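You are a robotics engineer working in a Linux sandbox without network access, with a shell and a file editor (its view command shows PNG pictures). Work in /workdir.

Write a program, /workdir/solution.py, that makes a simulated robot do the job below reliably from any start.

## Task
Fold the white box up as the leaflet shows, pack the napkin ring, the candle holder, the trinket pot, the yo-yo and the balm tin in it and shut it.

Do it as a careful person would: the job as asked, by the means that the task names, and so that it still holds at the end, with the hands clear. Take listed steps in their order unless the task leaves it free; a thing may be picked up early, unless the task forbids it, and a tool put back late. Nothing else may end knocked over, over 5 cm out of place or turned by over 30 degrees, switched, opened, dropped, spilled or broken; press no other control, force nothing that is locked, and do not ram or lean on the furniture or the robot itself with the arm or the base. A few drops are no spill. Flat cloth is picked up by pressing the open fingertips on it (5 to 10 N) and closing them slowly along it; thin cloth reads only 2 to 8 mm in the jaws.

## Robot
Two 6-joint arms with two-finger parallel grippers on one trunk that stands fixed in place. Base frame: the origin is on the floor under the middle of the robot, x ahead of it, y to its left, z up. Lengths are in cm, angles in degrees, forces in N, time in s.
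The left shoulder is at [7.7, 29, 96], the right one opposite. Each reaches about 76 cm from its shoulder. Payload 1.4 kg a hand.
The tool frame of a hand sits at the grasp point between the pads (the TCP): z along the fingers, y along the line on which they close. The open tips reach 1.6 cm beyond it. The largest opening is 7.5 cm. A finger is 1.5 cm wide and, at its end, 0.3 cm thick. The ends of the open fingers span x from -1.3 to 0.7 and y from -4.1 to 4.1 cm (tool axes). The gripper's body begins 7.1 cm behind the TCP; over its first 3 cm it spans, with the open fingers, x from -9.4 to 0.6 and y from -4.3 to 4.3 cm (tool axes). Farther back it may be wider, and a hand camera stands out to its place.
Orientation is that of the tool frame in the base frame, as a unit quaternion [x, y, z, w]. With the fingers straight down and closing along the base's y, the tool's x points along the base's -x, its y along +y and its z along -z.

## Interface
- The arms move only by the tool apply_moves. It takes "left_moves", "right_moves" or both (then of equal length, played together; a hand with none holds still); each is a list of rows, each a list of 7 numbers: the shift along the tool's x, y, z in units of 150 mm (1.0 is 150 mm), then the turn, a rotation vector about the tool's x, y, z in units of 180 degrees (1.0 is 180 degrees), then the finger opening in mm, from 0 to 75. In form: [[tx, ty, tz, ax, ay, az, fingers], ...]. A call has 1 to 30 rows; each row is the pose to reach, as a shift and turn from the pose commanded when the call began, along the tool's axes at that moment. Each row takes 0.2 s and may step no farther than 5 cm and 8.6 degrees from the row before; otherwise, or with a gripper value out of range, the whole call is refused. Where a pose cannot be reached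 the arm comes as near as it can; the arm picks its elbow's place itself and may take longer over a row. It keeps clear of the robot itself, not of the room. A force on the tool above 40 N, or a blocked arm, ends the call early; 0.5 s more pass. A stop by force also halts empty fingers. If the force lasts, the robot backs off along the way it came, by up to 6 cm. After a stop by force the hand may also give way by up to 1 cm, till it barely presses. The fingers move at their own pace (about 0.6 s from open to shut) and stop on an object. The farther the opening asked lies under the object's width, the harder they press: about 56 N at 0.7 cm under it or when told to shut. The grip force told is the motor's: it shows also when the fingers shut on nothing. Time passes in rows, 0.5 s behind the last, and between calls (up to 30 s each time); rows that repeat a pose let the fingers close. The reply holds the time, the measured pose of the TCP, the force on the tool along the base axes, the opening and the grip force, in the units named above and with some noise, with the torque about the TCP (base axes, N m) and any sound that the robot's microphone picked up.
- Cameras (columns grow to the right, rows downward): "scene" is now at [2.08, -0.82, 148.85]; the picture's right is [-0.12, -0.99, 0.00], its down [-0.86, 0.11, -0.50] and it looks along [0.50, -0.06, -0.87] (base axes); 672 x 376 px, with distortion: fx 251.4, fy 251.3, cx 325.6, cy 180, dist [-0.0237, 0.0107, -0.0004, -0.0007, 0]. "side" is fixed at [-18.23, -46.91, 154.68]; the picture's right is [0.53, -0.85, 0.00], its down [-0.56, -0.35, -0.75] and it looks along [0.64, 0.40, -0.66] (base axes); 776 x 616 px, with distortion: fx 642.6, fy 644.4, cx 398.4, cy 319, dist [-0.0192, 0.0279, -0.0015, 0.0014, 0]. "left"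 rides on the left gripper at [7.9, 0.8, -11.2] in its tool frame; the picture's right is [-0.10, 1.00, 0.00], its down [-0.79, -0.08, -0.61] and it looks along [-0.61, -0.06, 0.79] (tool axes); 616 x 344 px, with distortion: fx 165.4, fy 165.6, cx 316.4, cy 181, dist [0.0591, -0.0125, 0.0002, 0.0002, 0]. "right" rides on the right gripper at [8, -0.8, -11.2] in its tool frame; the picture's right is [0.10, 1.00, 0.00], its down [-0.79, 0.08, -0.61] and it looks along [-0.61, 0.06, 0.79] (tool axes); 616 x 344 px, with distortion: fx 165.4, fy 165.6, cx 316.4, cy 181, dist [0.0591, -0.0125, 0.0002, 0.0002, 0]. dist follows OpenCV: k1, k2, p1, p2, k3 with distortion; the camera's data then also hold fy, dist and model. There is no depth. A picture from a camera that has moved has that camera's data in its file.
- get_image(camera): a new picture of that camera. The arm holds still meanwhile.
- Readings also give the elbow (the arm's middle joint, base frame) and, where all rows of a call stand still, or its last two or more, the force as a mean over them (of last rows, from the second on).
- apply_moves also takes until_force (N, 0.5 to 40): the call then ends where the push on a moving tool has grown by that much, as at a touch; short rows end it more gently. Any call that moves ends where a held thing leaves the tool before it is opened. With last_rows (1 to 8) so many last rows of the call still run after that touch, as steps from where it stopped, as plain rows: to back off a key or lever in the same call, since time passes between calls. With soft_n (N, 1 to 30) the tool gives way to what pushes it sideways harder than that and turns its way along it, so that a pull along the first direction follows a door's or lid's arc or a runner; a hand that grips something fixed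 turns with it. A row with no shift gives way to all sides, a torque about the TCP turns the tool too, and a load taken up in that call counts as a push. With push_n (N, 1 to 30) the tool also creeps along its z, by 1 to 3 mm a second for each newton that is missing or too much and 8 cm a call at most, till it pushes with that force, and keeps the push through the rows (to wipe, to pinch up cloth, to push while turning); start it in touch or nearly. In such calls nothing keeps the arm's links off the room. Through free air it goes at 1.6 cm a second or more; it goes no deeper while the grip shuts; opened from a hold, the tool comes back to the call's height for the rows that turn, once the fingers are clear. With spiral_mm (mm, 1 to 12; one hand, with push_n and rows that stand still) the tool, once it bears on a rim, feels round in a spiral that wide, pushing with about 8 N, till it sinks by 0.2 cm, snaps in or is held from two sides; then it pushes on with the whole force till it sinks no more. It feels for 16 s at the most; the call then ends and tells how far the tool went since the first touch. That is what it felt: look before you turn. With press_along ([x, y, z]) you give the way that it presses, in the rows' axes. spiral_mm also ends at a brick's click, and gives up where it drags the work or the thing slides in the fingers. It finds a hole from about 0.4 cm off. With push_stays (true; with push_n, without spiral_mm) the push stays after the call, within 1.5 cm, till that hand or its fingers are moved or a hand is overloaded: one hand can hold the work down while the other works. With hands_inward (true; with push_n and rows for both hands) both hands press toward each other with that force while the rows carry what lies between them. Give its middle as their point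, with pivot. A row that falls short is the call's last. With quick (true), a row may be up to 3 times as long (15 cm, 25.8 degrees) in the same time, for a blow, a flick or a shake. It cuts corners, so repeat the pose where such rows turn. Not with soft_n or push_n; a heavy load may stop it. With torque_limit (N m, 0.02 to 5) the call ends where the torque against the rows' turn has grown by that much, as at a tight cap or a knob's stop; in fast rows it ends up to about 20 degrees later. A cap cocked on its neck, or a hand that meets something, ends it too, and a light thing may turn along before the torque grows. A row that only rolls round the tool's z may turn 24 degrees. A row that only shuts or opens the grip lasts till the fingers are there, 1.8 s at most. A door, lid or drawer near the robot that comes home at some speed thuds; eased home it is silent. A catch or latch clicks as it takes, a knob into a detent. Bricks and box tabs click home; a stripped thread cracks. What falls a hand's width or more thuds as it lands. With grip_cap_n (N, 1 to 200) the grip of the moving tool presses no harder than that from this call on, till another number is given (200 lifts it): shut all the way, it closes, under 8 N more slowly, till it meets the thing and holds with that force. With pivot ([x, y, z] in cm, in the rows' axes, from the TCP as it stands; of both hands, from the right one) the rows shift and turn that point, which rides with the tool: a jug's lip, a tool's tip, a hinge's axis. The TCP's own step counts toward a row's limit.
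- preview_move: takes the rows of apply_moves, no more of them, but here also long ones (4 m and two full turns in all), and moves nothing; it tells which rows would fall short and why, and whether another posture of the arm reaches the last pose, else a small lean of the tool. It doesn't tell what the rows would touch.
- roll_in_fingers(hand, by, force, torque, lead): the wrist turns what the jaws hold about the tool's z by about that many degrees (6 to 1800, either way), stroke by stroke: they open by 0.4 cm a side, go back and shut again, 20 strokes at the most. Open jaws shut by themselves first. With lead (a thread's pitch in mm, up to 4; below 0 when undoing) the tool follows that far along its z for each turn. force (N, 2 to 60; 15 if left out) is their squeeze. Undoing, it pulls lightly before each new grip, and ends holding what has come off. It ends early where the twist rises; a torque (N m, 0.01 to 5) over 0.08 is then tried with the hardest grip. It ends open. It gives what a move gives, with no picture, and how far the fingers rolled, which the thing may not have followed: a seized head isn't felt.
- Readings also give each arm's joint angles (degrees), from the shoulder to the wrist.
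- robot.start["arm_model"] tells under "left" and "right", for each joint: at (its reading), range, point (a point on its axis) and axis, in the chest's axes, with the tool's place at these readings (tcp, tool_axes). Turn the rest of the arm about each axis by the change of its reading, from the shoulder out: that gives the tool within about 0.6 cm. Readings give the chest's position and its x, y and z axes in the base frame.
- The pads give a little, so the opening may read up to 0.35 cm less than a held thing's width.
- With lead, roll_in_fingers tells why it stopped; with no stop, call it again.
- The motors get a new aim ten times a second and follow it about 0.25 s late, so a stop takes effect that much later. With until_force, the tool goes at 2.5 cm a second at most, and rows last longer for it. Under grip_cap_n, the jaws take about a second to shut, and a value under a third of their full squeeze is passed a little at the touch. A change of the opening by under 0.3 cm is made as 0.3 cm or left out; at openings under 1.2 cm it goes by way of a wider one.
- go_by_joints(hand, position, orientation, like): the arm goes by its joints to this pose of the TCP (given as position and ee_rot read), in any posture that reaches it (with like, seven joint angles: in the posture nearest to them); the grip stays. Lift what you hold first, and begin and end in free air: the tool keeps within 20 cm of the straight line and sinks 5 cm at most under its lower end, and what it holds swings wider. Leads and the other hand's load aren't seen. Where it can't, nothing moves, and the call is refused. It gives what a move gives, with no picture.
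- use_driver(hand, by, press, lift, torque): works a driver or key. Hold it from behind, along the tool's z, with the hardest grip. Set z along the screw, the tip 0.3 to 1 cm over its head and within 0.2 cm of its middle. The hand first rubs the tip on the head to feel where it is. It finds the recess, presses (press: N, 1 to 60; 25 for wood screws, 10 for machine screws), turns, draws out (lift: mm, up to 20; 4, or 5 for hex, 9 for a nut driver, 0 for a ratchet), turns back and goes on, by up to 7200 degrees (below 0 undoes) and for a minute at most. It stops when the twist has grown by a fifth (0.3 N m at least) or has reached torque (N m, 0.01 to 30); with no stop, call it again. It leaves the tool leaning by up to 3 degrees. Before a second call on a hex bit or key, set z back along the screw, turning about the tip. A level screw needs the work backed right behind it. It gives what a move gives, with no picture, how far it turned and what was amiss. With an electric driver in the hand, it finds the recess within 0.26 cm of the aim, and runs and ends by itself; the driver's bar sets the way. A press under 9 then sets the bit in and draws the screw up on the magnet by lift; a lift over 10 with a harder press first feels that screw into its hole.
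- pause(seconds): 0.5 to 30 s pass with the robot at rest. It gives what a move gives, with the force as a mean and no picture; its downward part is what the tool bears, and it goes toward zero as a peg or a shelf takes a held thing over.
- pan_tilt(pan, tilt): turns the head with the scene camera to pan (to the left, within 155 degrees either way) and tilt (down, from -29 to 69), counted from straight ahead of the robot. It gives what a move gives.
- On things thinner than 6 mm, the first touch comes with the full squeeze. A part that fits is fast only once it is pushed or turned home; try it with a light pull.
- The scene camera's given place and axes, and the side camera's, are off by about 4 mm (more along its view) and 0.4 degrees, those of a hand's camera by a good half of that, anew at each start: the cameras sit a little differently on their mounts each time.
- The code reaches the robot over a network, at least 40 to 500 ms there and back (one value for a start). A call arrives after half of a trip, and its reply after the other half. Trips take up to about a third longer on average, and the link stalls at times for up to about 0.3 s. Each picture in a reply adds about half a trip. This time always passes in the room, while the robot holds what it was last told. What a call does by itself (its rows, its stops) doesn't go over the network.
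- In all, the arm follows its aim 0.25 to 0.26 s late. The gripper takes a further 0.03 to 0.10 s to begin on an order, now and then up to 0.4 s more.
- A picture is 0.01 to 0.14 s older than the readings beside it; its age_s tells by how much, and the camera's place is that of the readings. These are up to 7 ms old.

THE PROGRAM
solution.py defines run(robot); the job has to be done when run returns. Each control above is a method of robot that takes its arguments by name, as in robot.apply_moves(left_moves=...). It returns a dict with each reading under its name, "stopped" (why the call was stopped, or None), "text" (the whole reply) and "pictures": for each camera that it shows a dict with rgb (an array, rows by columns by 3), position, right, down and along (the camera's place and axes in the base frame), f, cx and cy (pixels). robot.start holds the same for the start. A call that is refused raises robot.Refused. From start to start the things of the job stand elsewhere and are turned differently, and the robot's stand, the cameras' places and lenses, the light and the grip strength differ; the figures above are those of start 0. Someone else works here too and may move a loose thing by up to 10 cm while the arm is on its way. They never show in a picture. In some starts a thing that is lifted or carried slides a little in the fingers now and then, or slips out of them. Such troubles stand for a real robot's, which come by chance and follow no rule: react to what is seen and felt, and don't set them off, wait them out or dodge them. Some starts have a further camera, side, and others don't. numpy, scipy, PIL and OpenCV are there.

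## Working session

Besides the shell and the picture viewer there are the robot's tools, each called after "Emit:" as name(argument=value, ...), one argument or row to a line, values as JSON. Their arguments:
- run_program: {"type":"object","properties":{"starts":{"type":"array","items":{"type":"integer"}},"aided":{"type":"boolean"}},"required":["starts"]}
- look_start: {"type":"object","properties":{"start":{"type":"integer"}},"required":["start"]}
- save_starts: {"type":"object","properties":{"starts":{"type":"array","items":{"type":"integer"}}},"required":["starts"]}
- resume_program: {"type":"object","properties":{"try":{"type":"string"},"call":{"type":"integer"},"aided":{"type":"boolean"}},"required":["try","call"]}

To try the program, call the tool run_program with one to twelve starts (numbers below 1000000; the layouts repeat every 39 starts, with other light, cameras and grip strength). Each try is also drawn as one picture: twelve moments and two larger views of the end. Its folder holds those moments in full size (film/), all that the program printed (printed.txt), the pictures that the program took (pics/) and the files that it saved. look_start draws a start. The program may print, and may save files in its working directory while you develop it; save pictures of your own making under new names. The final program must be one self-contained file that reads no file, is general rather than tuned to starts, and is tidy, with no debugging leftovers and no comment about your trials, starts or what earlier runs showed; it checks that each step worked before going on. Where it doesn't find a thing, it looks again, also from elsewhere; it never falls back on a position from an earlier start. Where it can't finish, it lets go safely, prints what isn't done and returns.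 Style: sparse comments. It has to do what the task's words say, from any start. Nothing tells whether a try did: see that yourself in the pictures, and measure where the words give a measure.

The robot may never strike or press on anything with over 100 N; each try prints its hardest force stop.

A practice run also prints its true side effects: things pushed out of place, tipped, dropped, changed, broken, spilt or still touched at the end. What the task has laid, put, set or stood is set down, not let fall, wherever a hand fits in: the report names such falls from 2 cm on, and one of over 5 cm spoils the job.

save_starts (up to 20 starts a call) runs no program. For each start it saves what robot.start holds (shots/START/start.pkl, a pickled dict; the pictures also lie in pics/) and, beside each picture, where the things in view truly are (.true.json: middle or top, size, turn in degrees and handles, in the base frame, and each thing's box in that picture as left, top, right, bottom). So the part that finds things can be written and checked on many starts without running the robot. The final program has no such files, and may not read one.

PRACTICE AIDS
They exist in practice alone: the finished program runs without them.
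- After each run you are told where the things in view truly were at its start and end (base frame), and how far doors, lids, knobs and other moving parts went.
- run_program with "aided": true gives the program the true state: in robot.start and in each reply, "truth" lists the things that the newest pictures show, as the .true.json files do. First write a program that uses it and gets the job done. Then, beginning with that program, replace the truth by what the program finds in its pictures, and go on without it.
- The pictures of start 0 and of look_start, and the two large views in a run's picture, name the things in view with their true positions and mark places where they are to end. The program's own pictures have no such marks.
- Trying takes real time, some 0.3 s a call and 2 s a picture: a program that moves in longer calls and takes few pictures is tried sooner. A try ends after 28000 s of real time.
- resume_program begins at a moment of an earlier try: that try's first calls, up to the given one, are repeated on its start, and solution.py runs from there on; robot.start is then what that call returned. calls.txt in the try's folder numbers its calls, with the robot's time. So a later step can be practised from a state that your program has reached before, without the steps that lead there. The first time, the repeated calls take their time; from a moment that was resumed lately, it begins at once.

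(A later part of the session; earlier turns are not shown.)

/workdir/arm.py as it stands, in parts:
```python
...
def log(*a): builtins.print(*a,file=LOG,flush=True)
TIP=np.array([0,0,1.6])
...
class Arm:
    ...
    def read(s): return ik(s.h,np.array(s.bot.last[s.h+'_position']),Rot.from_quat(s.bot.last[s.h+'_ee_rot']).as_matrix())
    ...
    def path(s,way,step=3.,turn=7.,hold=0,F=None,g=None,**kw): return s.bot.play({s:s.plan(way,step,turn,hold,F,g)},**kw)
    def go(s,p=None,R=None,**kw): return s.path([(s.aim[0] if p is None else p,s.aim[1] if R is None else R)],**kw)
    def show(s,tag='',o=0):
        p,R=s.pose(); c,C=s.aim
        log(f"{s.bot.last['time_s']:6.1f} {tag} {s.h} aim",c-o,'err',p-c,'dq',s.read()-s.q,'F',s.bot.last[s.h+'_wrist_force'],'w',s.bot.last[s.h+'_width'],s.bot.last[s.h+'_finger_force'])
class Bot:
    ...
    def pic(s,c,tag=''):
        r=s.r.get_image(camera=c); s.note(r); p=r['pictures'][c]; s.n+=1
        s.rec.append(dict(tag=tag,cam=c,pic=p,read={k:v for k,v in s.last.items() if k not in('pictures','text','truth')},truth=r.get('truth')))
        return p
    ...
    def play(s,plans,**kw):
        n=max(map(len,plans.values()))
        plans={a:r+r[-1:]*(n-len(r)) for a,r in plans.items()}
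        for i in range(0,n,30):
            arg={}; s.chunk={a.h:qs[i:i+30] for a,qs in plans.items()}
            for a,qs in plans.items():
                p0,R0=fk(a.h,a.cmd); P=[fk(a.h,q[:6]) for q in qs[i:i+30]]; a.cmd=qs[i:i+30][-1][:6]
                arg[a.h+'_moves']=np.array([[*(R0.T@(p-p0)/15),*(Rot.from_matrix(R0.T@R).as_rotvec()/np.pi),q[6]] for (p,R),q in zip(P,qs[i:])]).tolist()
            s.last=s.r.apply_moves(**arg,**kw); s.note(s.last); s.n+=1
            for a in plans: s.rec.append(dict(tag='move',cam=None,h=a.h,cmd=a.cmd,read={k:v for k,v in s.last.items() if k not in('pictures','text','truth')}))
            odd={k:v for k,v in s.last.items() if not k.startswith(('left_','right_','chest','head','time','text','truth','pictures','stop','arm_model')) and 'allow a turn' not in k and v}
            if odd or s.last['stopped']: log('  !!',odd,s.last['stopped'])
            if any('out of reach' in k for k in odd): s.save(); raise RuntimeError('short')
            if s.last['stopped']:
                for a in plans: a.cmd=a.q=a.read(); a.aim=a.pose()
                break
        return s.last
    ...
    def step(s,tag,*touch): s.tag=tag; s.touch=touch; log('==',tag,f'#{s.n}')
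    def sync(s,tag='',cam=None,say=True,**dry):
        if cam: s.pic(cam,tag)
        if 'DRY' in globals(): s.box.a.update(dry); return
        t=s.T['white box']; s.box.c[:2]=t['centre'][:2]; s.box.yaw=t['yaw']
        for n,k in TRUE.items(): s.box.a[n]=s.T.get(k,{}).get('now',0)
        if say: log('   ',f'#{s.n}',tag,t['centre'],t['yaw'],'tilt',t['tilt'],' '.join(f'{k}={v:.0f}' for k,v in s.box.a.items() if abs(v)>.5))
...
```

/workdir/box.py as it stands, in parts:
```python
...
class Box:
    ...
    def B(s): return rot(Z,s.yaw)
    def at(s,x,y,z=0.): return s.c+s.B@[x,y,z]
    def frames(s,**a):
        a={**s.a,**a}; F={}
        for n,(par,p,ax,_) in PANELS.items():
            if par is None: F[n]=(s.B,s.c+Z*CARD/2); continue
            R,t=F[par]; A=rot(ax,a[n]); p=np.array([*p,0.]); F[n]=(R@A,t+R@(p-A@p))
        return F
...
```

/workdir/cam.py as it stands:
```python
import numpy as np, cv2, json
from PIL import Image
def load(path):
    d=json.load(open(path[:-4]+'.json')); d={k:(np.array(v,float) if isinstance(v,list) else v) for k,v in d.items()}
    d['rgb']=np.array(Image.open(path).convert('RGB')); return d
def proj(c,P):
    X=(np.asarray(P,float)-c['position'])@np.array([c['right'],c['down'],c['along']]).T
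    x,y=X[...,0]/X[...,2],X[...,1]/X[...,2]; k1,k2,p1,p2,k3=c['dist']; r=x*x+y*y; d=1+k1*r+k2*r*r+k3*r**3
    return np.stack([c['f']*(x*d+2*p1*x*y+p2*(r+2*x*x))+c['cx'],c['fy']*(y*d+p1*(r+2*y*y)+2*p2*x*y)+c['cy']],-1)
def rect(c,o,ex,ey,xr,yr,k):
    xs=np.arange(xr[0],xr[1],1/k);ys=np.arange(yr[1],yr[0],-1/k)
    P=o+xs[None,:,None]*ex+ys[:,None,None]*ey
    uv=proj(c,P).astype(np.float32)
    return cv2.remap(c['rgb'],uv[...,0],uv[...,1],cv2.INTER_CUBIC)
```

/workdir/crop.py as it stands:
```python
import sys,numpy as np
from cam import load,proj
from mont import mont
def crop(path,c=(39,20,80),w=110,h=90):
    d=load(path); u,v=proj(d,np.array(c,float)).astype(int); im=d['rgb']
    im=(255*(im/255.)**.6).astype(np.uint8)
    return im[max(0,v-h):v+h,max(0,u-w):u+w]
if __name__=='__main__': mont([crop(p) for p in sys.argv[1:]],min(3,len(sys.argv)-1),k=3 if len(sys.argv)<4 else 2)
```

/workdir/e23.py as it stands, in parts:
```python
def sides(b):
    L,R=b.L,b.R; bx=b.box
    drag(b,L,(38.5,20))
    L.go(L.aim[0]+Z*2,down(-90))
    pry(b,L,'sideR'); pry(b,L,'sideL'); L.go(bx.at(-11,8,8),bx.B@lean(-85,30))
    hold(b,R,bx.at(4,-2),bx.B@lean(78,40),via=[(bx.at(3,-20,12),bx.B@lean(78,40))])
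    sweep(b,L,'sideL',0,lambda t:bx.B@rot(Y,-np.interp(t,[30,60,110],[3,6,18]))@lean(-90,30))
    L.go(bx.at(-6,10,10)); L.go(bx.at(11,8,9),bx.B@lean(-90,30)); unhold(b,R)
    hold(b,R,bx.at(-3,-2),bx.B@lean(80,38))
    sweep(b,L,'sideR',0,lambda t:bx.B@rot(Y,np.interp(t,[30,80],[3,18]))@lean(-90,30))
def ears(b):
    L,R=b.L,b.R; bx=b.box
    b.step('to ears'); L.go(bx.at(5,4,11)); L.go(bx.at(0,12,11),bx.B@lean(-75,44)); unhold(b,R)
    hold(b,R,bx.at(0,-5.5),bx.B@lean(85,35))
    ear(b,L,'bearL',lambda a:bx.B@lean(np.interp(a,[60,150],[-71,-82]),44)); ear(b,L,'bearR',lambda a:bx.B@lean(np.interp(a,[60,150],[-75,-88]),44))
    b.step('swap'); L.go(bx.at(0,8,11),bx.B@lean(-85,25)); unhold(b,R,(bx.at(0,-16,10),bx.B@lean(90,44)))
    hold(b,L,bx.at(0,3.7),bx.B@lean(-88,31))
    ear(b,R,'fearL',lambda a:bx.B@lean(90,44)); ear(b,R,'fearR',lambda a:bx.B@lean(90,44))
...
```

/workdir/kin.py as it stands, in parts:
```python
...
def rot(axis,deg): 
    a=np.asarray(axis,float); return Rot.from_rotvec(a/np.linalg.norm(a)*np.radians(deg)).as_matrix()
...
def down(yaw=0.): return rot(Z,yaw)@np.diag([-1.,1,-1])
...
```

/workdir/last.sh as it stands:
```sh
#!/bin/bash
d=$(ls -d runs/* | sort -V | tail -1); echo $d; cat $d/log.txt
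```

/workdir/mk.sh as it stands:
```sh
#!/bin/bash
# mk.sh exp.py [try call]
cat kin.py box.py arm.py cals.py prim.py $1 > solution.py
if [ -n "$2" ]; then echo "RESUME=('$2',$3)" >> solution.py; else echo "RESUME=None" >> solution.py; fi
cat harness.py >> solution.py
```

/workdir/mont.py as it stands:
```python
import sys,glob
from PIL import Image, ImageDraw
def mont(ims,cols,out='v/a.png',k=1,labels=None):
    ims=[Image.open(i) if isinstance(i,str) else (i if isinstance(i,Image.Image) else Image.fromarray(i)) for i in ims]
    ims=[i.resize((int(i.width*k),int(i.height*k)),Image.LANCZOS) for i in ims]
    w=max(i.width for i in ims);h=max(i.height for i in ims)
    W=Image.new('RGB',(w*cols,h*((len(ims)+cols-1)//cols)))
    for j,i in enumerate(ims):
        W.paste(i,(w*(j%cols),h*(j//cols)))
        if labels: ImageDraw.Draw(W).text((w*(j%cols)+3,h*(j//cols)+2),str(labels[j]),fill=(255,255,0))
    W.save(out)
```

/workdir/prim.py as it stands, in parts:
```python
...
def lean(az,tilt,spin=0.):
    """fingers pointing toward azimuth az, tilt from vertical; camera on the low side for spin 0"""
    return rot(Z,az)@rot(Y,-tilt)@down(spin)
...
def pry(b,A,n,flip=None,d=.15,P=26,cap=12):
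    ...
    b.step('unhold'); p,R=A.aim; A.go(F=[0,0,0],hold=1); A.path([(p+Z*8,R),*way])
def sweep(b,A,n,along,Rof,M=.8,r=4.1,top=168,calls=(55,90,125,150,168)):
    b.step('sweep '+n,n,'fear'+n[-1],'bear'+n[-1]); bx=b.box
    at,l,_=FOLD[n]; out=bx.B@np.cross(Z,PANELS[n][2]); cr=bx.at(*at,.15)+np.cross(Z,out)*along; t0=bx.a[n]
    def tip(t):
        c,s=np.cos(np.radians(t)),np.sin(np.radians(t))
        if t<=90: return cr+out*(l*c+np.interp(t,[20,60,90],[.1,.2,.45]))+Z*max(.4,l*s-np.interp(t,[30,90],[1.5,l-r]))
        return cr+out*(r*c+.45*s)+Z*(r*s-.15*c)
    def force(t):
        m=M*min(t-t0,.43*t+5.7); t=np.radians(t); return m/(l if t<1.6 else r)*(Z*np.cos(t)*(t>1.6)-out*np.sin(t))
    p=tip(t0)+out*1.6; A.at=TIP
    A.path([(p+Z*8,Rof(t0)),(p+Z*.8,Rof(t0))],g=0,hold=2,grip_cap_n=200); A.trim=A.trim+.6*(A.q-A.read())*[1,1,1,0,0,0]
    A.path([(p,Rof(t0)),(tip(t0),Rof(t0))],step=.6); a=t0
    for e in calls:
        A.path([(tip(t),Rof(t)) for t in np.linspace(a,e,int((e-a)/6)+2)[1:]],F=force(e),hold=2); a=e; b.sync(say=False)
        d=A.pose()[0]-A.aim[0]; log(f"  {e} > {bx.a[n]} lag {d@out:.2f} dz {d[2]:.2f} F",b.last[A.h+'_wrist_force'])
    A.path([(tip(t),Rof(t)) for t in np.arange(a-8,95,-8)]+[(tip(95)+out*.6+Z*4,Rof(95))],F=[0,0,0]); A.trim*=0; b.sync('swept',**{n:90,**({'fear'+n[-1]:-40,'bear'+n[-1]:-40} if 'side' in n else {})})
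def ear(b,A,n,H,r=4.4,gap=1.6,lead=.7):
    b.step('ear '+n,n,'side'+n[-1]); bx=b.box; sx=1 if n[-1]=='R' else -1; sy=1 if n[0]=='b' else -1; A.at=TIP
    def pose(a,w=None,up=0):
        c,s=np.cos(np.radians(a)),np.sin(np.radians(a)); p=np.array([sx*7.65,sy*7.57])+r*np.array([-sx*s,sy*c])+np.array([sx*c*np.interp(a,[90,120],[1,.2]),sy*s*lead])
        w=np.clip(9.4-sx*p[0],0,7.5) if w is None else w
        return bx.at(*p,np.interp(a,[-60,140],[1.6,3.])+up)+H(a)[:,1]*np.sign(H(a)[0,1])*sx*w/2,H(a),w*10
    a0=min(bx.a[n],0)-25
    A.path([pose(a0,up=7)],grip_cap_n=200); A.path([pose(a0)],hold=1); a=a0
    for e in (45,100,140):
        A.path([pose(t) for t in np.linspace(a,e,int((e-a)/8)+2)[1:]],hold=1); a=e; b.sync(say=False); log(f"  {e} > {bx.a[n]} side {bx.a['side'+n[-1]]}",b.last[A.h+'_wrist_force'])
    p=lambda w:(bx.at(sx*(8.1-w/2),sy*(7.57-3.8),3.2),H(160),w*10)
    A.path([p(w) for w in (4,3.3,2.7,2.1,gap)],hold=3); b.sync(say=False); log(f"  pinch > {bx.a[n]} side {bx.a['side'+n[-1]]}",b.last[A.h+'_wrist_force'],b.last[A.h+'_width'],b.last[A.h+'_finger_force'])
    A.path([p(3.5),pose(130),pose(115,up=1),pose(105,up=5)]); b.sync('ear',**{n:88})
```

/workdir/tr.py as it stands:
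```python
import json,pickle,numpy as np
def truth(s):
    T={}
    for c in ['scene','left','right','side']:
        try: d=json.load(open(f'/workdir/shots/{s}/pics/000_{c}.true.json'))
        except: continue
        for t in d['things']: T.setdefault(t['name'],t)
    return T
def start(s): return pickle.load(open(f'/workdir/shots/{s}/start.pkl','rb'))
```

Emit:
run_program(
  starts=[28],
  aided=true,
)

```text
start 28: the program ran to its end; ended at 198 s after 99 calls; force stops 2, the hardest at 44 N; side effects: gift box is still touched; picture: runs/026_start28/film.png
truly, at the start (base frame, cm): white box middle [40.3, 21.9, 74.1], turned 8.0 degrees; napkin ring middle [40.8, -13.0, 75.0], turned -77.0 degrees; white box inside top [40.3, 22.1, 74.3], turned 8.0 degrees; candle holder middle [39.6, -25.4, 75.0], turned 97.0 degrees; trinket pot middle [32.2, -9.9, 75.1], turned 38.0 degrees; yo-yo middle [55.7, -17.6, 75.1], turned -125.0 degrees; balm tin middle [47.3, -5.2, 74.9], turned -77.0 degrees; white box left front ear middle [31.6, 10.2, 74.1], turned to -0.0 degrees (shut 90.0, open 0.0); white box left side middle [30.2, 20.6, 74.1], turned to -0.0 degrees (shut 90.0, open 0.0); white box front wall middle [41.7, 11.6, 74.1], turned to -0.0 degrees (shut 90.0, open 0.0); white box wall top middle [42.1, 8.7, 74.1], turned to -0.0 degrees (shut 90.0, open 0.0); white box inner wall middle [42.5, 5.9, 74.1], turned to -0.0 degrees (shut 90.0, open 0.0); white box left back ear middle [28.8, 30.9, 74.1], turned to 0.0 degrees (shut 90.0, open 0.0); white box back wall middle [38.9, 32.3, 74.1], turned to -0.0 degrees (shut 90.0, open 0.0); white box right front ear middle [51.8, 12.9, 74.1], turned to -0.0 degrees (shut 90.0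, open 0.0); white box right side middle [50.4, 23.3, 74.1], turned to -0.0 degrees (shut 90.0, open 0.0)
truly, at the end (base frame, cm): white box middle [38.7, 21.5, 74.1], turned 4.0 degrees; napkin ring middle [40.8, -13.0, 75.0], turned -77.0 degrees; white box inside top [38.6, 21.7, 74.3], turned 4.0 degrees; candle holder middle [39.6, -25.4, 75.0], turned 97.0 degrees; trinket pot middle [32.2, -9.9, 75.1], turned 38.0 degrees; yo-yo middle [55.7, -17.6, 75.1], turned -125.0 degrees; balm tin middle [47.3, -5.2, 74.9], turned -77.0 degrees; white box left front ear middle [34.1, 13.4, 77.1], turned to 87.7 degrees (shut 90.0, open 0.0); white box left back ear middle [32.9, 28.8, 77.1], turned to 86.8 degrees (shut 90.0, open 0.0); white box back wall middle [37.9, 31.9, 74.2], turned to 0.3 degrees (shut 90.0, open 0.0); white box right back ear middle [43.2, 29.5, 77.1], turned to 87.9 degrees (shut 90.0, open 0.0); white box left side middle [30.6, 20.9, 76.7], turned to 81.1 degrees (shut 90.0, open 0.0); white box right side middle [46.6, 22.1, 76.7], turned to 82.1 degrees (shut 90.0, open 0.0); white box front wall middle [39.5, 11.0, 74.2], turned to 0.0 degrees (shut 90.0, open 0.0); white box wall top middle [39.7, 8.2, 74.2], turned to 0.1 degrees (shut 90.0, open 0.0); white box inner wall middle [39.9, 5.3, 74.2], turned to 0.0 degrees (shut 90.0, open 0.0)
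truly, parts that move: white box left front ear turns from 90 (shut) to 0 (open) degrees: -0 at the start, -78.7 to 164.1 on the way, 87.7 at the end; white box left side turns from 90 (shut) to 0 (open) degrees: -0 at the start, -0 to 160.9 on the way, 81.1 at the end; white box front wall turns from 90 (shut) to 0 (open) degrees: -0 at the start, -0 to 0.1 on the way, 0 at the end; white box wall top turns from 90 (shut) to 0 (open) degrees: -0 at the start, -0 to 0.1 on the way, 0.1 at the end; white box inner wall turns from 90 (shut) to 0 (open) degrees: -0 at the start, -0 to -0 on the way, 0 at the end; white box left back ear turns from 90 (shut) to 0 (open) degrees: 0 at the start, -78.7 to 162.9 on the way, 86.8 at the end; white box back wall turns from 90 (shut) to 0 (open) degrees: -0 at the start, -0 to 0.3 on the way, 0.3 at the end; white box right front ear turns from 90 (shut) to 0 (open) degrees: -0 at the start, -72.9 to -0 on the way, -35.7 at the end
CRASH
```

```bash
cd /workdir && ./last.sh
```

```text
runs/026_start28
== drag #0
    #8 dragged [38.2, 19.9, 74.2] 3.0 tilt 0 
== pry sideR #9
  shut roll -3 > 0.3 d 0.24 zi -0.15 w 5.17 N 14.1 F [4.3, -0.4, 19.1]
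    #18 pried 30 [37.9, 19.8, 74.2] 3.0 tilt 0 sideR=10
  shut roll -3 > 9.8 d -0.03 zi -0.15 w 4.88 N 11.3 F [4.4, -1.8, 19.7]
    #28 pried 44 [38.1, 19.8, 74.1] 3.0 tilt 0 sideR=26
== pry sideL #28
  shut roll -2 > 0.0 d -0.45 zi -0.02 w 4.86 N 7.9 F [-2.0, -2.9, 23.8]
    #38 pried 44 [38.1, 19.8, 74.1] 3.0 tilt 0 sideL=19 sideR=26
== hold #39
  82.9 holds right aim [ 4.1  -1.79  0.3 ] err [-0.43 -0.27 -0.84] dq [-0.03  0.55  0.7  -0.47 -0.42  0.82] F [-4.8, -7.5, 27.9] w 0.0 35.1
== sweep sideL #42
  55 > 45.9 lag 0.41 dz -0.05 F [-4.3, -0.9, -4.3]
  90 > 61.4 lag 1.68 dz -0.44 F [-4.3, 0.0, 5.8]
  125 > 118.3 lag 0.14 dz -0.29 F [-8.3, -0.5, 2.9]
  150 > 147.7 lag 0.29 dz -0.28 F [-8.5, 2.3, 19.5]
  !! {} stopped in row 5 (left hand): the force on the tool passed its limit at 44 N (the readings are from after the stop); the commanded pose is now the measured one
  168 > 160.9 lag 0.00 dz 0.00 F [-7.5, 4.9, 23.1]
    #50 swept [38.6, 20.5, 74.1] 2.0 tilt 0 sideL=86 fearL=-39 bearL=-39 sideR=26
== unhold #52
== hold #54
 112.3 holds right aim [-2.93 -2.1   0.3 ] err [0.34 0.41 0.39] dq [-0.45 -0.63  1.75 -3.6  -1.26  0.13] F [0.0, -0.5, 6.2] w 0.0 35.4
== sweep sideR #57
  55 > 47.1 lag 0.40 dz -0.28 F [-3.7, 0.2, 0.0]
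  90 > 78.6 lag 0.23 dz -0.45 F [9.5, 1.9, 0.9]
  125 > 133.9 lag -0.58 dz -0.81 F [8.7, 0.9, -0.7]
  150 > 143.7 lag 0.18 dz -0.20 F [6.0, 2.1, 14.4]
  168 > 160.0 lag 0.13 dz -0.05 F [5.3, 2.8, 22.7]
    #65 swept [38.2, 20.7, 74.1] 4.0 tilt 0 sideL=86 fearL=-39 bearL=-39 sideR=86 fearR=-36 bearR=-36
== to ears #65
== unhold #67
== hold #69
 141.1 holds right aim [ 0.38 -5.49  0.3 ] err [0.39 0.85 0.36] dq [-0.4  -0.25  1.19 -3.9  -2.06  0.04] F [-2.3, -3.3, 4.0] w 0.0 35.5
== ear bearL #72
  45 > 42.2 side 88.1 [0.6, 2.9, -2.6]
  100 > 96.0 side 85.0 [0.7, 1.8, -0.8]
  140 > 133.0 side 82.6 [2.6, 2.0, -2.1]
  pinch > 162.9 side 87.5 [2.0, 1.2, -2.6] 1.56 0.4
    #79 ear [38.3, 20.8, 74.1] 4.0 tilt 0 sideL=83 fearL=-39 bearL=87 sideR=86 fearR=-36 bearR=-36
== ear bearR #79
  45 > 40.9 side 89.9 [4.0, 2.6, -4.4]
  100 > 95.4 side 85.2 [-1.1, 0.7, -1.4]
  140 > 134.8 side 82.0 [-4.1, -0.8, 0.6]
  pinch > 165.8 side 86.4 [0.0, 0.3, 0.8] 1.47 0.1
    #86 ear [38.2, 20.8, 74.1] 4.0 tilt 0 sideL=83 fearL=-39 bearL=87 sideR=82 fearR=-36 bearR=89
== swap #86
== unhold #87
== hold #89
 182.9 holds left aim [-0.26  3.69  0.3 ] err [-0.73  0.29 -0.52] dq [-0.27  0.89  0.08  0.73  0.48  0.4 ] F [-1.5, 1.5, 29.0] w 0.0 39.8
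== ear fearL #92
  45 > 76.2 side 92.0 [-4.4, -4.1, 2.7]
  100 > 89.1 side 92.0 [-10.1, -27.0, 23.8]
  !! {} stopped in row 3 (right hand): the force on the tool passed its limit at 40 N (the readings are from after the stop); the commanded pose is now the measured one
  140 > 89.1 side 92.0 [-0.4, -3.0, 4.2]
  pinch > 164.1 side 87.4 [4.7, 4.3, -1.9] 1.61 0.4
    #99 ear [38.7, 21.5, 74.1] 4.0 tilt 0 sideL=81 fearL=88 bearL=87 sideR=82 fearR=-36 bearR=88
== ear fearR #99
UNREACHABLE right [51.28 13.24 82.6 ] None
Traceback (most recent call last):
  File "solution.py", line 266, in run
    try: _run(t)
         ~~~~^^^
  File "solution.py", line 244, in run
    b=Bot(robot,CAL[28]); sides(b); ears(b)
                                    ~~~~^^^
  File "solution.py", line 242, in ears
    ear(b,R,'fearL',lambda a:bx.B@lean(90,44)); ear(b,R,'fearR',lambda a:bx.B@lean(90,44))
                                                ~~~^^^^^^^^^^^^^^^^^^^^^^^^^^^^^^^^^^^^^^^
  File "solution.py", line 219, in ear
    A.path([pose(a0,up=7)],grip_cap_n=200); A.path([pose(a0)],hold=1); a=a0
    ~~~~~~^^^^^^^^^^^^^^^^^^^^^^^^^^^^^^^^
  File "solution.py", line 105, in path
    def path(s,way,step=3.,turn=7.,hold=0,F=None,g=None,**kw): return s.bot.play({s:s.plan(way,step,turn,hold,F,g)},**kw)
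                                                                                    ~~~~~~^^^^^^^^^^^^^^^^^^^^^^^^
  File "solution.py", line 101, in plan
    q=s.joints(*p); s.lead=np.clip(s.lead+(q-s.q)*3,-LAG,LAG); s.q=q
  File "solution.py", line 89, in joints
    if q is None or min((q-s.off-LIM[:,0]).min(),(LIM[:,1]-q+s.off).min())<0: log('UNREACHABLE',s.h,p,q); s.bot.save(); raise RuntimeError('unreachable')
                                                                                                                        ^^^^^^^^^^^^^^^^^^^^^^^^^^^^^^^^^
RuntimeError: unreachable
```

```bash
cd /workdir && python3 - <<'E'
s=open('arm.py').read()
s=s.replace("                for a in plans: a.cmd=a.q=a.read(); a.aim=a.pose()\n","                for a in (s.L,s.R): a.cmd=a.read()\n                for a in plans: a.q=a.read(); a.aim=a.pose()\n")
s=s.replace("    def go(s","    def correct(s,k=.7): s.trim=s.trim+k*np.clip(s.q-s.read(),-3,3)\n    def go(s")
open('arm.py','w').write(s)
s=open('prim.py').read()
s=s.replace("calls=(55,90,125,150,168)","calls=(50,72,95,125,150,165)")
s=s.replace("""b.last[A.h+'_wrist_force'])
    A.path([(tip(t)""","""b.last[A.h+'_wrist_force'])
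        if e<80: A.correct()
        if e>100: A.trim*=.4
    A.path([(tip(t)""")
i=s.index('def ear(')
s=s[:i]+'''def ear(b,A,n,H,r=4.4,gap=1.6,lead=.7):
    b.step('ear '+n,n,'side'+n[-1]); bx=b.box; sx=1 if n[-1]=='R' else -1; sy=1 if n[0]=='b' else -1; A.at=TIP
    def pose(a,up=0):
        c,s=np.cos(np.radians(a)),np.sin(np.radians(a)); p=np.array([sx*7.65,sy*7.57])+r*np.array([-sx*s,sy*c])+np.array([sx*c*np.interp(a,[90,120],[1,.2]),sy*s*lead])
        w=np.clip(9.6-sx*p[0],0,7.5); u=H(a)[:,1]*np.sign(H(a)[0,1])*sx
        return bx.at(*p,np.interp(a,[-60,30,115,140],[1.1,1.1,3.3,3.5])+up)+u*w/2,H(a),w*10
    def force(a): return -bx.B@[sx*np.cos(np.radians(a)),sy*np.sin(np.radians(a)),0]*np.interp(a,[0,140],[1,3])
    a=min(bx.a[n],0)-22; p=pose(a)[0]
    A.path([(bx.at(sx*8,sy*15,9),H(a),0),(p+bx.B@[0,sy*3,4],H(a),0),pose(a)],hold=1,grip_cap_n=200)
    for e in (40,100,140):
        A.path([pose(t) for t in np.linspace(a,e,int((e-a)/8)+2)[1:]],F=force(e),hold=1); a=e; b.sync(say=False); log(f"  {e} > {bx.a[n]} side {bx.a['side'+n[-1]]}",b.last[A.h+'_wrist_force'])
    p=lambda w,o=8.1,z=3.3:(bx.at(sx*(o-w/2),sy*(7.57-3.8),z),H(160),w*10)
    A.path([p(w) for w in (4,3.3,2.7,2.1,gap)],F=[0,0,0],hold=3); b.sync(say=False); log(f"  pinch > {bx.a[n]} side {bx.a['side'+n[-1]]}",b.last[A.h+'_wrist_force'],b.last[A.h+'_width'],b.last[A.h+'_finger_force'])
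    A.path([p(2.5,7.8),p(3.5,7.6),p(4.5,7.5),p(5.5,7.5,3.8),p(6,7.5,4.5),p(6,7.5,5.5),p(6,7.5,7.5)]); b.sync('ear',**{n:88})
def front(b,A):
    b.step('front','front','rim','inner','fearL','fearR'); bx=b.box; A.at=TIP
    def tip(al,be,r=3.6):
        R,t=bx.frames(front=al,rim=be/2,inner=be/2)['inner']; return t+R@[0,-13.69-r,-.35]
    def H(t,az=75): return bx.B@lean(az,t)
    p=bx.at(0,-20.2,.45); A.path([(p+Z*7,H(35)),(p+Z*.7,H(35))],g=0,hold=2,grip_cap_n=200); A.correct(.6)
    A.path([(p,H(35)),(bx.at(0,-18.2,.45),H(35))],step=.7); a=np.array([0,20.])
    for e in ((20,32),(45,45),(70,62),(85,85),(88,110)):
        A.path([(tip(*v),H(35)) for v in np.linspace(a,e,6)[1:]],hold=2); a=np.array(e); b.sync(str(e)); A.show('',bx.c); b.pic('side')
'''
open('prim.py','w').write(s)
s=open('e23.py').read()
s=s.replace("(38.5,20)","(38.5,18)").replace("'fearR',lambda a:bx.B@lean(90,44)","'fearR',lambda a:bx.B@lean(np.interp(a,[60,150],[72,86]),44)")
s=s.replace("pry(b,L,'sideR'); pry(b,L,'sideL');","pry(b,L,'sideR'); pry(b,L,'sideL');")
s=s.replace("sides(b); ears(b)\n","sides(b); ears(b); L,R=b.L,b.R; bx=b.box\n    R.go(bx.at(0,-16,9),bx.B@lean(70,25)); R.go(bx.at(0,-16,8),bx.B@down(0)); pry(b,R,'inner'); front(b,R)\n")
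open('e23.py','w').write(s)
E
./mk.sh e23.py && python3 dry.py 28 'hold,ear,pry i,front'
```

```text
CRASH
hold           box 0.6(lfing/bearR)
ear bearL      lim 10(l6) plat 2.3(lbody) table 2.9(lcam)
ear bearR      table 2.9(lcam)
ear fearL      table 2.9(rcam) hands 2.2(Lfing)
ear fearR      hands 2.1(Lfing) table 2.9(rcam)
pry inner      lim 6(r4)
2]
  100 > -40 side 90 [-1.5, 0.0, -0.2]
  140 > -40 side 90 [-1.5, 0.0, -0.2]
  pinch > -40 side 90 [-1.5, 0.0, -0.2] 1.6 0.0
== pry inner #94
  shut roll 2 > -0.0 d -4.48 zi -1.78 w 0.0 N 0.0 F [-1.5, 0.0, -0.2]
UNREACHABLE right [38.5   1.99 75.08] None
Traceback (most recent call last):
  File "/workdir/solution.py", line 281, in run
    try: _run(t)
  File "/workdir/solution.py", line 259, in run
    R.go(bx.at(0,-16,9),bx.B@lean(70,25)); R.go(bx.at(0,-16,8),bx.B@down(0)); pry(b,R,'inner'); front(b,R)
  File "/workdir/solution.py", line 189, in pry
    A.path([J.pose(th,w)],turn=2.5,hold=1)
  File "/workdir/solution.py", line 105, in path
  File "/workdir/solution.py", line 101, in plan
    q=s.joints(*p); s.lead=np.clip(s.lead+(q-s.q)*3,-LAG,LAG); s.q=q
  File "/workdir/solution.py", line 89, in joints
    if q is None or min((q-s.off-LIM[:,0]).min(),(LIM[:,1]-q+s.off).min())<0: log('UNREACHABLE',s.h,p,q); s.bot.save(); raise RuntimeError('unreachable')
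RuntimeError: unreachable
```

```bash
cd /workdir && python3 - <<'E'
s=open('e23.py').read()
s=s.replace("    L.go(L.aim[0]+Z*2,down(-90))\n","    pry(b,L,'inner'); L.go(bx.at(0,0,9),down(-90))\n").replace("R.go(bx.at(0,-16,9),bx.B@lean(70,25)); R.go(bx.at(0,-16,8),bx.B@down(0)); pry(b,R,'inner'); ","")
open('e23.py','w').write(s)
E
./mk.sh e23.py && python3 dry.py 28 'hold,ear f,pry i,front'
```

```text
pry inner      
hold           box 0.6(lfing/bearR)
ear fearL      table 2.9(rcam) box 1.0(rfing/inner) hands 2.2(Lfing)
ear fearR      hands 2.1(Lfing) table 2.9(rcam) box 1.1(rfing/inner)
front          hands 1.2(Lbody)
dry ok, t= 232
```

Emit:
run_program(
  starts=[28],
  aided=true,
)

```text
start 28: the program ran to its end; ended at 257 s after 127 calls; force stops 1, the hardest at 43 N; side effects: gift box is still touched; gift box inner is still touched; picture: runs/027_start28/film.png
truly, at the start (base frame, cm): white box middle [40.3, 21.9, 74.1], turned 8.0 degrees; napkin ring middle [40.8, -13.0, 75.0], turned -77.0 degrees; white box inside top [40.3, 22.1, 74.3], turned 8.0 degrees; candle holder middle [39.6, -25.4, 75.0], turned 97.0 degrees; trinket pot middle [32.2, -9.9, 75.1], turned 38.0 degrees; yo-yo middle [55.7, -17.6, 75.1], turned -125.0 degrees; balm tin middle [47.3, -5.2, 74.9], turned -77.0 degrees; white box left front ear middle [31.6, 10.2, 74.1], turned to -0.0 degrees (shut 90.0, open 0.0); white box left side middle [30.2, 20.6, 74.1], turned to -0.0 degrees (shut 90.0, open 0.0); white box front wall middle [41.7, 11.6, 74.1], turned to -0.0 degrees (shut 90.0, open 0.0); white box wall top middle [42.1, 8.7, 74.1], turned to -0.0 degrees (shut 90.0, open 0.0); white box inner wall middle [42.5, 5.9, 74.1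], turned to -0.0 degrees (shut 90.0, open 0.0); white box left back ear middle [28.8, 30.9, 74.1], turned to 0.0 degrees (shut 90.0, open 0.0); white box back wall middle [38.9, 32.3, 74.1], turned to -0.0 degrees (shut 90.0, open 0.0); white box right front ear middle [51.8, 12.9, 74.1], turned to -0.0 degrees (shut 90.0, open 0.0); white box right side middle [50.4, 23.3, 74.1], turned to -0.0 degrees (shut 90.0, open 0.0)
truly, at the end (base frame, cm): white box middle [38.3, 19.4, 74.1], turned 7.0 degrees; napkin ring middle [40.8, -13.0, 75.0], turned -77.0 degrees; white box inside top [38.3, 19.6, 74.3], turned 7.0 degrees; candle holder middle [39.6, -25.4, 75.0], turned 97.0 degrees; trinket pot middle [32.2, -9.9, 75.1], turned 38.0 degrees; yo-yo middle [55.7, -17.6, 75.1], turned -125.0 degrees; balm tin middle [47.3, -5.2, 74.9], turned -77.0 degrees; white box inner wall middle [38.9, 14.6, 79.0], turned to 42.8 degrees (shut 90.0, open 0.0); white box wall top middle [39.2, 11.8, 79.4], turned to 61.9 degrees (shut 90.0, open 0.0); white box front wall middle [39.2, 11.5, 76.7], turned to 89.4 degrees (shut 90.0, open 0.0); white box left back ear middle [32.6, 26.5, 76.8], turned to 88.0 degrees (shut 90.0, open 0.0); white box right back ear middle [42.2, 27.6, 76.7], turned to 88.9 degrees (shut 90.0, open 0.0); white box back wall middle [37.1, 29.8, 74.2], turned to 0.2 degrees (shut 90.0, open 0.0); white box right front ear middle [43.9, 12.5, 76.7], turned to 90.2 degrees (shut 90.0, open 0.0); white box left front ear middle [34.4, 11.3, 76.8], turned to 89.6 degrees (shut 90.0, open 0.0); white box left side middle [30.6, 18.6, 76.7], turned to 87.9 degrees (shut 90.0, open 0.0)
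truly, parts that move: white box left front ear turns from 90 (shut) to 0 (open) degrees: -0 at the start, -78.8 to 166.2 on the way, 89.6 at the end; white box left side turns from 90 (shut) to 0 (open) degrees: -0 at the start, -0 to 161.9 on the way, 87.9 at the end; white box front wall turns from 90 (shut) to 0 (open) degrees: -0 at the start, -0.2 to 90.5 on the way, 89.4 at the end; white box wall top turns from 90 (shut) to 0 (open) degrees: -0 at the start, -0.5 to 61.9 on the way, 61.9 at the end; white box inner wall turns from 90 (shut) to 0 (open) degrees: -0 at the start, -0 to 45.4 on the way, 42.8 at the end; white box left back ear turns from 90 (shut) to 0 (open) degrees: 0 at the start, -78.9 to 165.5 on the way, 88 at the end; white box back wall turns from 90 (shut) to 0 (open) degrees: -0 at the start, -1.5 to 0.2 on the way, 0.2 at the end; white box right front ear turns from 90 (shut) to 0 (open) degrees: -0 at the start, -78.8 to 165.3 on the way, 90.2 at the end
```

```bash
cd /workdir && ./last.sh; python3 crop.py $(ls runs/027_start28/pics/*side.png | tail -6)
```

```text
runs/027_start28
== drag #0
    #8 dragged [38.3, 17.9, 74.1] 3.0 tilt 0 
== pry inner #8
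  shut roll -3 > 0.6 d 0.01 zi 0.00 w 4.71 N 11.4 F [3.8, -2.2, 21.6]
    #18 pried 44 [38.3, 17.7, 74.2] 3.0 tilt 0 inner=18
== pry sideR #19
  shut roll -3 > 0.2 d 0.24 zi -0.11 w 5.21 N 12.4 F [-2.0, 1.5, 16.4]
    #28 pried 30 [37.8, 17.8, 74.2] 3.0 tilt 0 inner=18 sideR=8
  shut roll -3 > 7.9 d 0.30 zi -0.11 w 5.19 N 8.1 F [-0.1, 0.5, 17.7]
    #38 pried 44 [37.8, 17.9, 74.1] 3.0 tilt 0 inner=18 sideR=24
== pry sideL #38
  shut roll -2 > 0.1 d -0.44 zi -0.00 w 4.82 N 11.8 F [-1.6, -2.2, 16.9]
    #48 pried 44 [37.8, 17.9, 74.1] 3.0 tilt 0 inner=18 sideL=19 sideR=24
== hold #49
 103.8 holds right aim [ 4.1  -1.79  0.3 ] err [-0.49 -0.21 -0.79] dq [-0.04  0.64  0.48 -0.31 -0.69  0.72] F [-4.7, -7.4, 27.7] w 0.0 37.2
== sweep sideL #52
  50 > 39.9 lag 0.49 dz -0.17 F [-2.2, -1.4, -6.4]
  72 > 55.8 lag 0.81 dz -0.28 F [-0.9, -0.4, -2.1]
  95 > 91.5 lag -0.41 dz -0.02 F [-4.8, -0.4, 2.2]
  125 > 127.6 lag -0.70 dz -0.02 F [-6.2, 0.7, 2.1]
  150 > 150.9 lag -0.41 dz -0.04 F [-8.2, 3.1, 15.4]
  165 > 161.9 lag 0.03 dz -0.16 F [-14.8, 5.2, 30.9]
    #61 swept [38.2, 18.3, 74.1] 2.0 tilt 0 inner=18 sideL=87 fearL=-39 bearL=-39 sideR=24
== unhold #63
== hold #65
 134.8 holds right aim [-2.93 -2.1   0.3 ] err [-0.38 -0.27 -0.56] dq [-0.    0.3   0.75 -0.52 -0.37  0.49] F [-3.3, -6.2, 27.5] w 0.0 36.9
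== sweep sideR #68
  50 > 41.8 lag 0.76 dz -0.10 F [-4.4, -0.1, 0.3]
  72 > 59.4 lag 1.02 dz -0.18 F [11.4, 0.5, 4.1]
  95 > 112.2 lag -1.16 dz -0.13 F [9.3, -0.7, -1.6]
  125 > 139.0 lag -1.31 dz -0.09 F [6.3, 1.6, 3.6]
  150 > 151.1 lag -0.67 dz 0.17 F [6.5, 2.1, 13.3]
  165 > 161.4 lag -0.62 dz 0.16 F [4.1, 4.5, 22.2]
    #77 swept [38.4, 18.7, 74.1] 2.0 tilt 0 inner=18 sideL=87 fearL=-39 bearL=-39 sideR=89 fearR=-39 bearR=-39
== to ears #77
== unhold #79
== hold #81
 164.9 holds right aim [ 0.19 -5.5   0.3 ] err [-0.35 -0.46 -0.61] dq [-0.18  0.15  1.11 -0.54 -0.37  0.32] F [-3.2, -7.5, 27.6] w 0.0 36.6
== ear bearL #84
  40 > 42.7 side 88.8 [-1.9, 1.3, -2.4]
  100 > 99.3 side 85.2 [2.1, 1.4, -2.2]
  140 > 141.5 side 82.6 [3.0, 1.9, -3.4]
  pinch > 165.5 side 87.8 [1.9, 0.8, -1.0] 1.45 1.1
    #90 ear [38.6, 19.0, 74.1] 2.0 tilt 0 inner=18 sideL=88 fearL=-39 bearL=89 sideR=89 fearR=-39 bearR=-39
== ear bearR #90
  !! {} stopped in row 12 (left hand): the force on the tool passed its limit at 43 N (the readings are from after the stop); the commanded pose is now the measured one
  40 > 36.9 side 82.9 [3.7, 2.4, -3.1]
  100 > 105.3 side 84.9 [-1.1, 1.5, -2.6]
  140 > 137.1 side 82.5 [-1.6, 0.4, 1.4]
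  pinch > 166.3 side 90.3 [0.9, 0.1, 2.9] 1.45 0.7
    #96 ear [38.1, 19.3, 74.2] 5.0 tilt 0 front=1 inner=18 sideL=87 fearL=-39 bearL=89 sideR=89 fearR=-38 bearR=89
== swap #96
== unhold #97
== hold #99
 206.8 holds left aim [-0.32  3.69  0.3 ] err [-0.88  0.04 -0.06] dq [ 0.19 -0.37  0.63  1.14  0.3  -0.03] F [0.5, -0.4, 19.0] w 0.0 38.5
== ear fearL #102
  40 > 16.5 side 89.1 [-7.8, -7.4, 8.4]
  100 > 78.1 side 92.0 [-4.5, -5.1, 2.0]
  140 > 141.1 side 78.6 [-2.6, -5.3, 2.2]
  pinch > 166.2 side 86.1 [4.6, 3.9, -2.7] 1.43 0.1
    #108 ear [38.6, 19.5, 74.1] 8.0 tilt 0 inner=18 sideL=88 fearL=88 bearL=88 sideR=89 fearR=-38 bearR=89
== ear fearR #108
  40 > 32.2 side 89.5 [6.8, 2.1, -0.2]
  100 > 97.9 side 85.4 [-5.8, -5.1, 1.7]
  140 > 137.8 side 79.4 [-7.7, -5.6, 1.5]
  pinch > 165.3 side 91.3 [-7.3, -5.8, -0.3] 1.54 0.1
    #114 ear [38.3, 19.4, 74.1] 6.0 tilt 0 inner=18 sideL=88 fearL=88 bearL=88 sideR=90 fearR=91 bearR=89
== front #114
    #117 (20, 32) [38.3, 19.4, 74.1] 7.0 tilt 0 front=8 rim=10 inner=40 sideL=88 fearL=88 bearL=88 sideR=90 fearR=91 bearR=89
 246.0  right aim [  1.65 -15.66   4.92] err [-0.07 -0.98 -0.57] dq [-0.1   0.26  0.01  1.59  2.   -0.21] F [0.2, -3.2, -2.5] w 0.0 39.9
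    #119 (45, 45) [38.3, 19.4, 74.1] 7.0 tilt 0 front=41 rim=11 inner=38 sideL=88 fearL=88 bearL=88 sideR=90 fearR=91 bearR=89
 248.6  right aim [  1.48 -12.04   7.99] err [-0.15 -0.67 -0.4 ] dq [-0.03 -0.06  0.46  0.86  1.08 -0.35] F [-4.1, -5.8, 0.7] w 0.0 39.9
    #121 (70, 62) [38.3, 19.4, 74.1] 7.0 tilt 0 front=80 rim=9 inner=34 sideL=88 fearL=89 bearL=88 sideR=90 fearR=90 bearR=89
 251.2  right aim [ 0.9  -7.32  8.53] err [ 0.06 -0.29 -0.22] dq [-0.06 -0.01  0.36 -0.02  0.58 -0.09] F [-4.4, -5.6, 1.0] w 0.0 40.3
    #123 (85, 85) [38.3, 19.4, 74.1] 7.0 tilt 0 front=90 rim=35 inner=44 sideL=88 fearL=90 bearL=88 sideR=90 fearR=90 bearR=89
 253.7  right aim [ 0.54 -4.42  6.75] err [ 0.04 -0.48 -0.14] dq [-0.01 -0.04 -0.08  1.04  1.   -0.2 ] F [0.4, -5.1, 5.4] w 0.0 40.4
    #125 (88, 110) [38.3, 19.4, 74.1] 7.0 tilt 0 front=89 rim=62 inner=43 sideL=88 fearL=90 bearL=88 sideR=90 fearR=90 bearR=89
 256.3  right aim [ 0.49 -3.98  4.89] err [0.34 0.48 0.34] dq [ 0.1  -0.28  0.4  -1.78  0.13 -0.15] F [0.0, -0.2, 4.3] w 0.0 39.6
```

View /workdir/v/a.png

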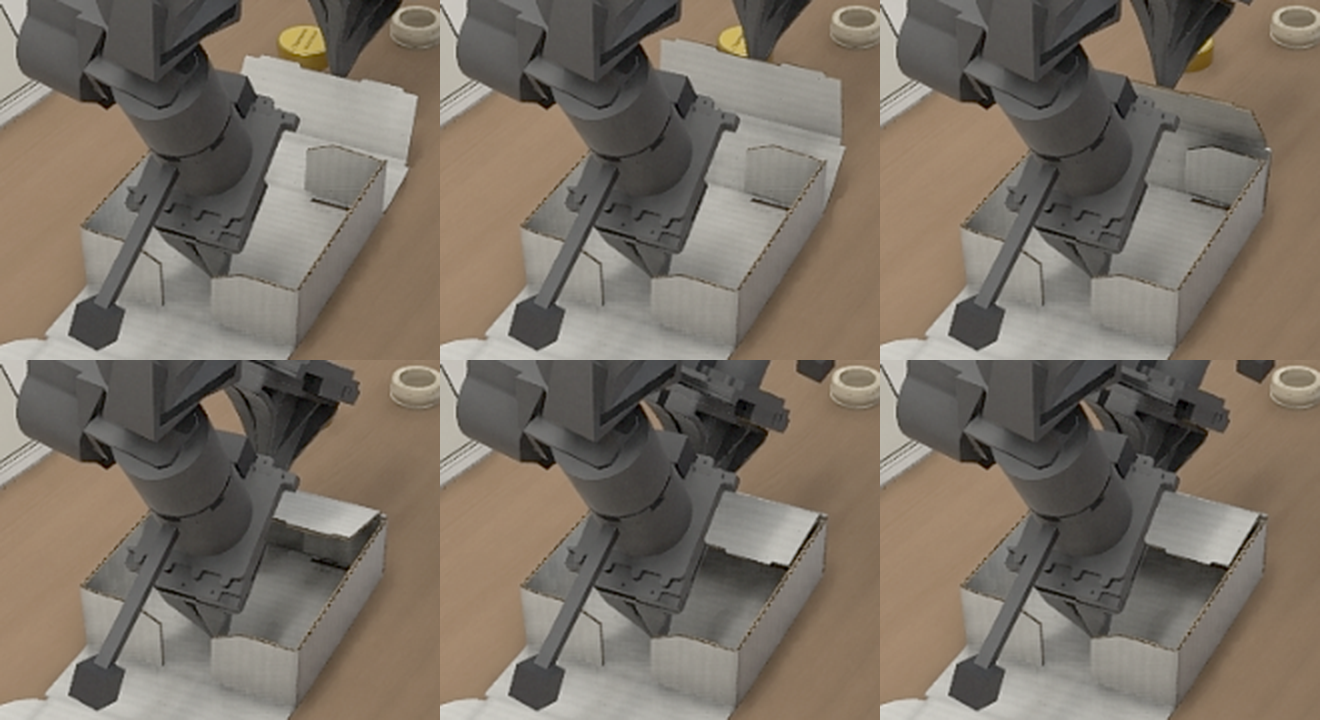

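```bash
cd /workdir
python3 - <<'E'
s=open('prim.py').read()
s=s.replace("(p+bx.B@[0,sy*3,4],H(a),0),pose(a)]","(p+bx.B@[0,0,5],H(a),0),pose(a)]") if 0 else s
i=s.index('def front(')
s=s[:i]+'''def front(b,A):
    b.step('front','front','rim','inner','fearL','fearR'); bx=b.box; A.at=TIP; A.trim*=0
    def tip(al,be,r):
        R,t=bx.frames(front=al,rim=be*.55,inner=be*.45)['inner']; return t+R@[0,-13.69-r,-.2]
    def H(t): return bx.B@rot(X,t)@lean(0,25)
    def pose(al,be,r,t,w): return tip(al,be,r)-H(t)[:,1]*(w/2+.25*np.clip((110-be)/40,0,1)),H(t),w*10
    p=bx.at(0,-20.3,.6); A.path([(p+Z*7,H(30)),(p+Z*.7,H(30))],g=0,hold=2,grip_cap_n=200); A.correct(.6)
    A.path([(p,H(30)),(bx.at(0,-18.2,.6),H(30))],step=.7); a=np.array([0,20.,4.2,30,0])
    for e in ((20,35,3.8,30,0),(50,45,3.6,32,2),(80,50,3.6,35,5),(90,85,3.6,35,6.5),(90,110,3.6,25,5.2),(90,135,3.6,12,3.7),(90,160,3.6,3,2.2),(90,178,3.6,0,1.2)):
        A.path([pose(*v) for v in np.linspace(a,e,6)[1:]],hold=2); a=np.array(e); b.sync(str(e[:2])); A.show('',bx.c)
        if e[1]>100: b.pic('side')
    A.go(g=0,hold=6,grip_cap_n=20); b.sync('shut'); A.show('',bx.c); b.pic('side')
    A.go(g=35,hold=4); A.go(A.aim[0]+Z*6); b.sync('open',front=90,rim=90,inner=90); b.pic('side')
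'''
open('prim.py','w').write(s)
s=open('e23.py').read()
s=s.replace("front(b,R)","R.go(bx.at(0,-16,9),bx.B@lean(45,35)); front(b,R)")
open('e23.py','w').write(s)
E
./mk.sh e23.py 027_start28 114 && python3 dry.py 28 'ear fearR,front'
```

```text
ear fearR      hands 2.1(Lfing) table 2.9(rcam) box 1.1(rfing/inner)
front          hands 2.7(Lfing)
dry ok, t= 246
```

Emit:
resume_program(
  try="027_start28",
  call=114,
  aided=true,
)

```text
start 28: the program ran to its end; ended at 273 s after 21 calls; force stops 1, the hardest at 43 N; side effects: none; picture: runs/028_start28/film.png
truly, at the start (base frame, cm): white box middle [40.3, 21.9, 74.1], turned 8.0 degrees; napkin ring middle [40.8, -13.0, 75.0], turned -77.0 degrees; white box inside top [40.3, 22.1, 74.3], turned 8.0 degrees; candle holder middle [39.6, -25.4, 75.0], turned 97.0 degrees; trinket pot middle [32.2, -9.9, 75.1], turned 38.0 degrees; yo-yo middle [55.7, -17.6, 75.1], turned -125.0 degrees; balm tin middle [47.3, -5.2, 74.9], turned -77.0 degrees; white box left front ear middle [31.6, 10.2, 74.1], turned to -0.0 degrees (shut 90.0, open 0.0); white box left side middle [30.2, 20.6, 74.1], turned to -0.0 degrees (shut 90.0, open 0.0); white box front wall middle [41.7, 11.6, 74.1], turned to -0.0 degrees (shut 90.0, open 0.0); white box wall top middle [42.1, 8.7, 74.1], turned to -0.0 degrees (shut 90.0, open 0.0); white box inner wall middle [42.5, 5.9, 74.1], turned to -0.0 degrees (shut 90.0, open 0.0); white box left back ear middle [28.8, 30.9, 74.1], turned to 0.0 degrees (shut 90.0, open 0.0); white box back wall middle [38.9, 32.3, 74.1], turned to -0.0 degrees (shut 90.0, open 0.0); white box right front ear middle [51.8, 12.9, 74.1], turned to -0.0 degrees (shut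 90.0, open 0.0); white box right side middle [50.4, 23.3, 74.1], turned to -0.0 degrees (shut 90.0, open 0.0)
truly, at the end (base frame, cm): white box middle [38.4, 18.9, 74.2], turned 6.0 degrees; napkin ring middle [40.8, -13.0, 75.0], turned -77.0 degrees; white box inside top [38.4, 19.1, 74.3], turned 6.0 degrees; candle holder middle [39.6, -25.4, 75.0], turned 97.0 degrees; trinket pot middle [32.2, -9.9, 75.1], turned 38.0 degrees; yo-yo middle [55.7, -17.6, 75.1], turned -125.0 degrees; balm tin middle [47.3, -5.2, 74.9], turned -77.0 degrees; white box inner wall middle [39.4, 10.1, 80.0], turned to 62.6 degrees (shut 90.0, open 0.0); white box left back ear middle [32.7, 26.0, 76.8], turned to 87.8 degrees (shut 90.0, open 0.0); white box back wall middle [37.2, 29.3, 74.2], turned to -0.1 degrees (shut 90.0, open 0.0); white box right back ear middle [42.3, 27.1, 76.7], turned to 88.7 degrees (shut 90.0, open 0.0); white box wall top middle [39.6, 7.9, 78.5], turned to 38.6 degrees (shut 90.0, open 0.0); white box front wall middle [39.5, 9.5, 76.2], turned to 51.5 degrees (shut 90.0, open 0.0); white box left front ear middle [34.5, 10.8, 76.8], turned to 88.5 degrees (shut 90.0, open 0.0); white box right front ear middle [44.0, 11.9, 76.7], turned to 89.5 degrees (shut 90.0, open 0.0); white box left side middle [30.7, 18.1, 76.7], turned to 87.8 degrees (shut 90.0, open 0.0)
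truly, parts that move: white box left front ear turns from 90 (shut) to 0 (open) degrees: -0 at the start, -78.8 to 166.2 on the way, 88.5 at the end; white box left side turns from 90 (shut) to 0 (open) degrees: -0 at the start, -0 to 161.9 on the way, 87.8 at the end; white box front wall turns from 90 (shut) to 0 (open) degrees: -0 at the start, -0.2 to 90.5 on the way, 51.5 at the end; white box wall top turns from 90 (shut) to 0 (open) degrees: -0 at the start, -0.5 to 69.8 on the way, 38.6 at the end; white box inner wall turns from 90 (shut) to 0 (open) degrees: -0 at the start, -0 to 111.3 on the way, 62.6 at the end; white box left back ear turns from 90 (shut) to 0 (open) degrees: 0 at the start, -78.9 to 165.5 on the way, 87.8 at the end; white box back wall turns from 90 (shut) to 0 (open) degrees: -0 at the start, -1.5 to 0.5 on the way, -0.1 at the end; white box right front ear turns from 90 (shut) to 0 (open) degrees: -0 at the start, -78.8 to 165.3 on the way, 89.5 at the end
```

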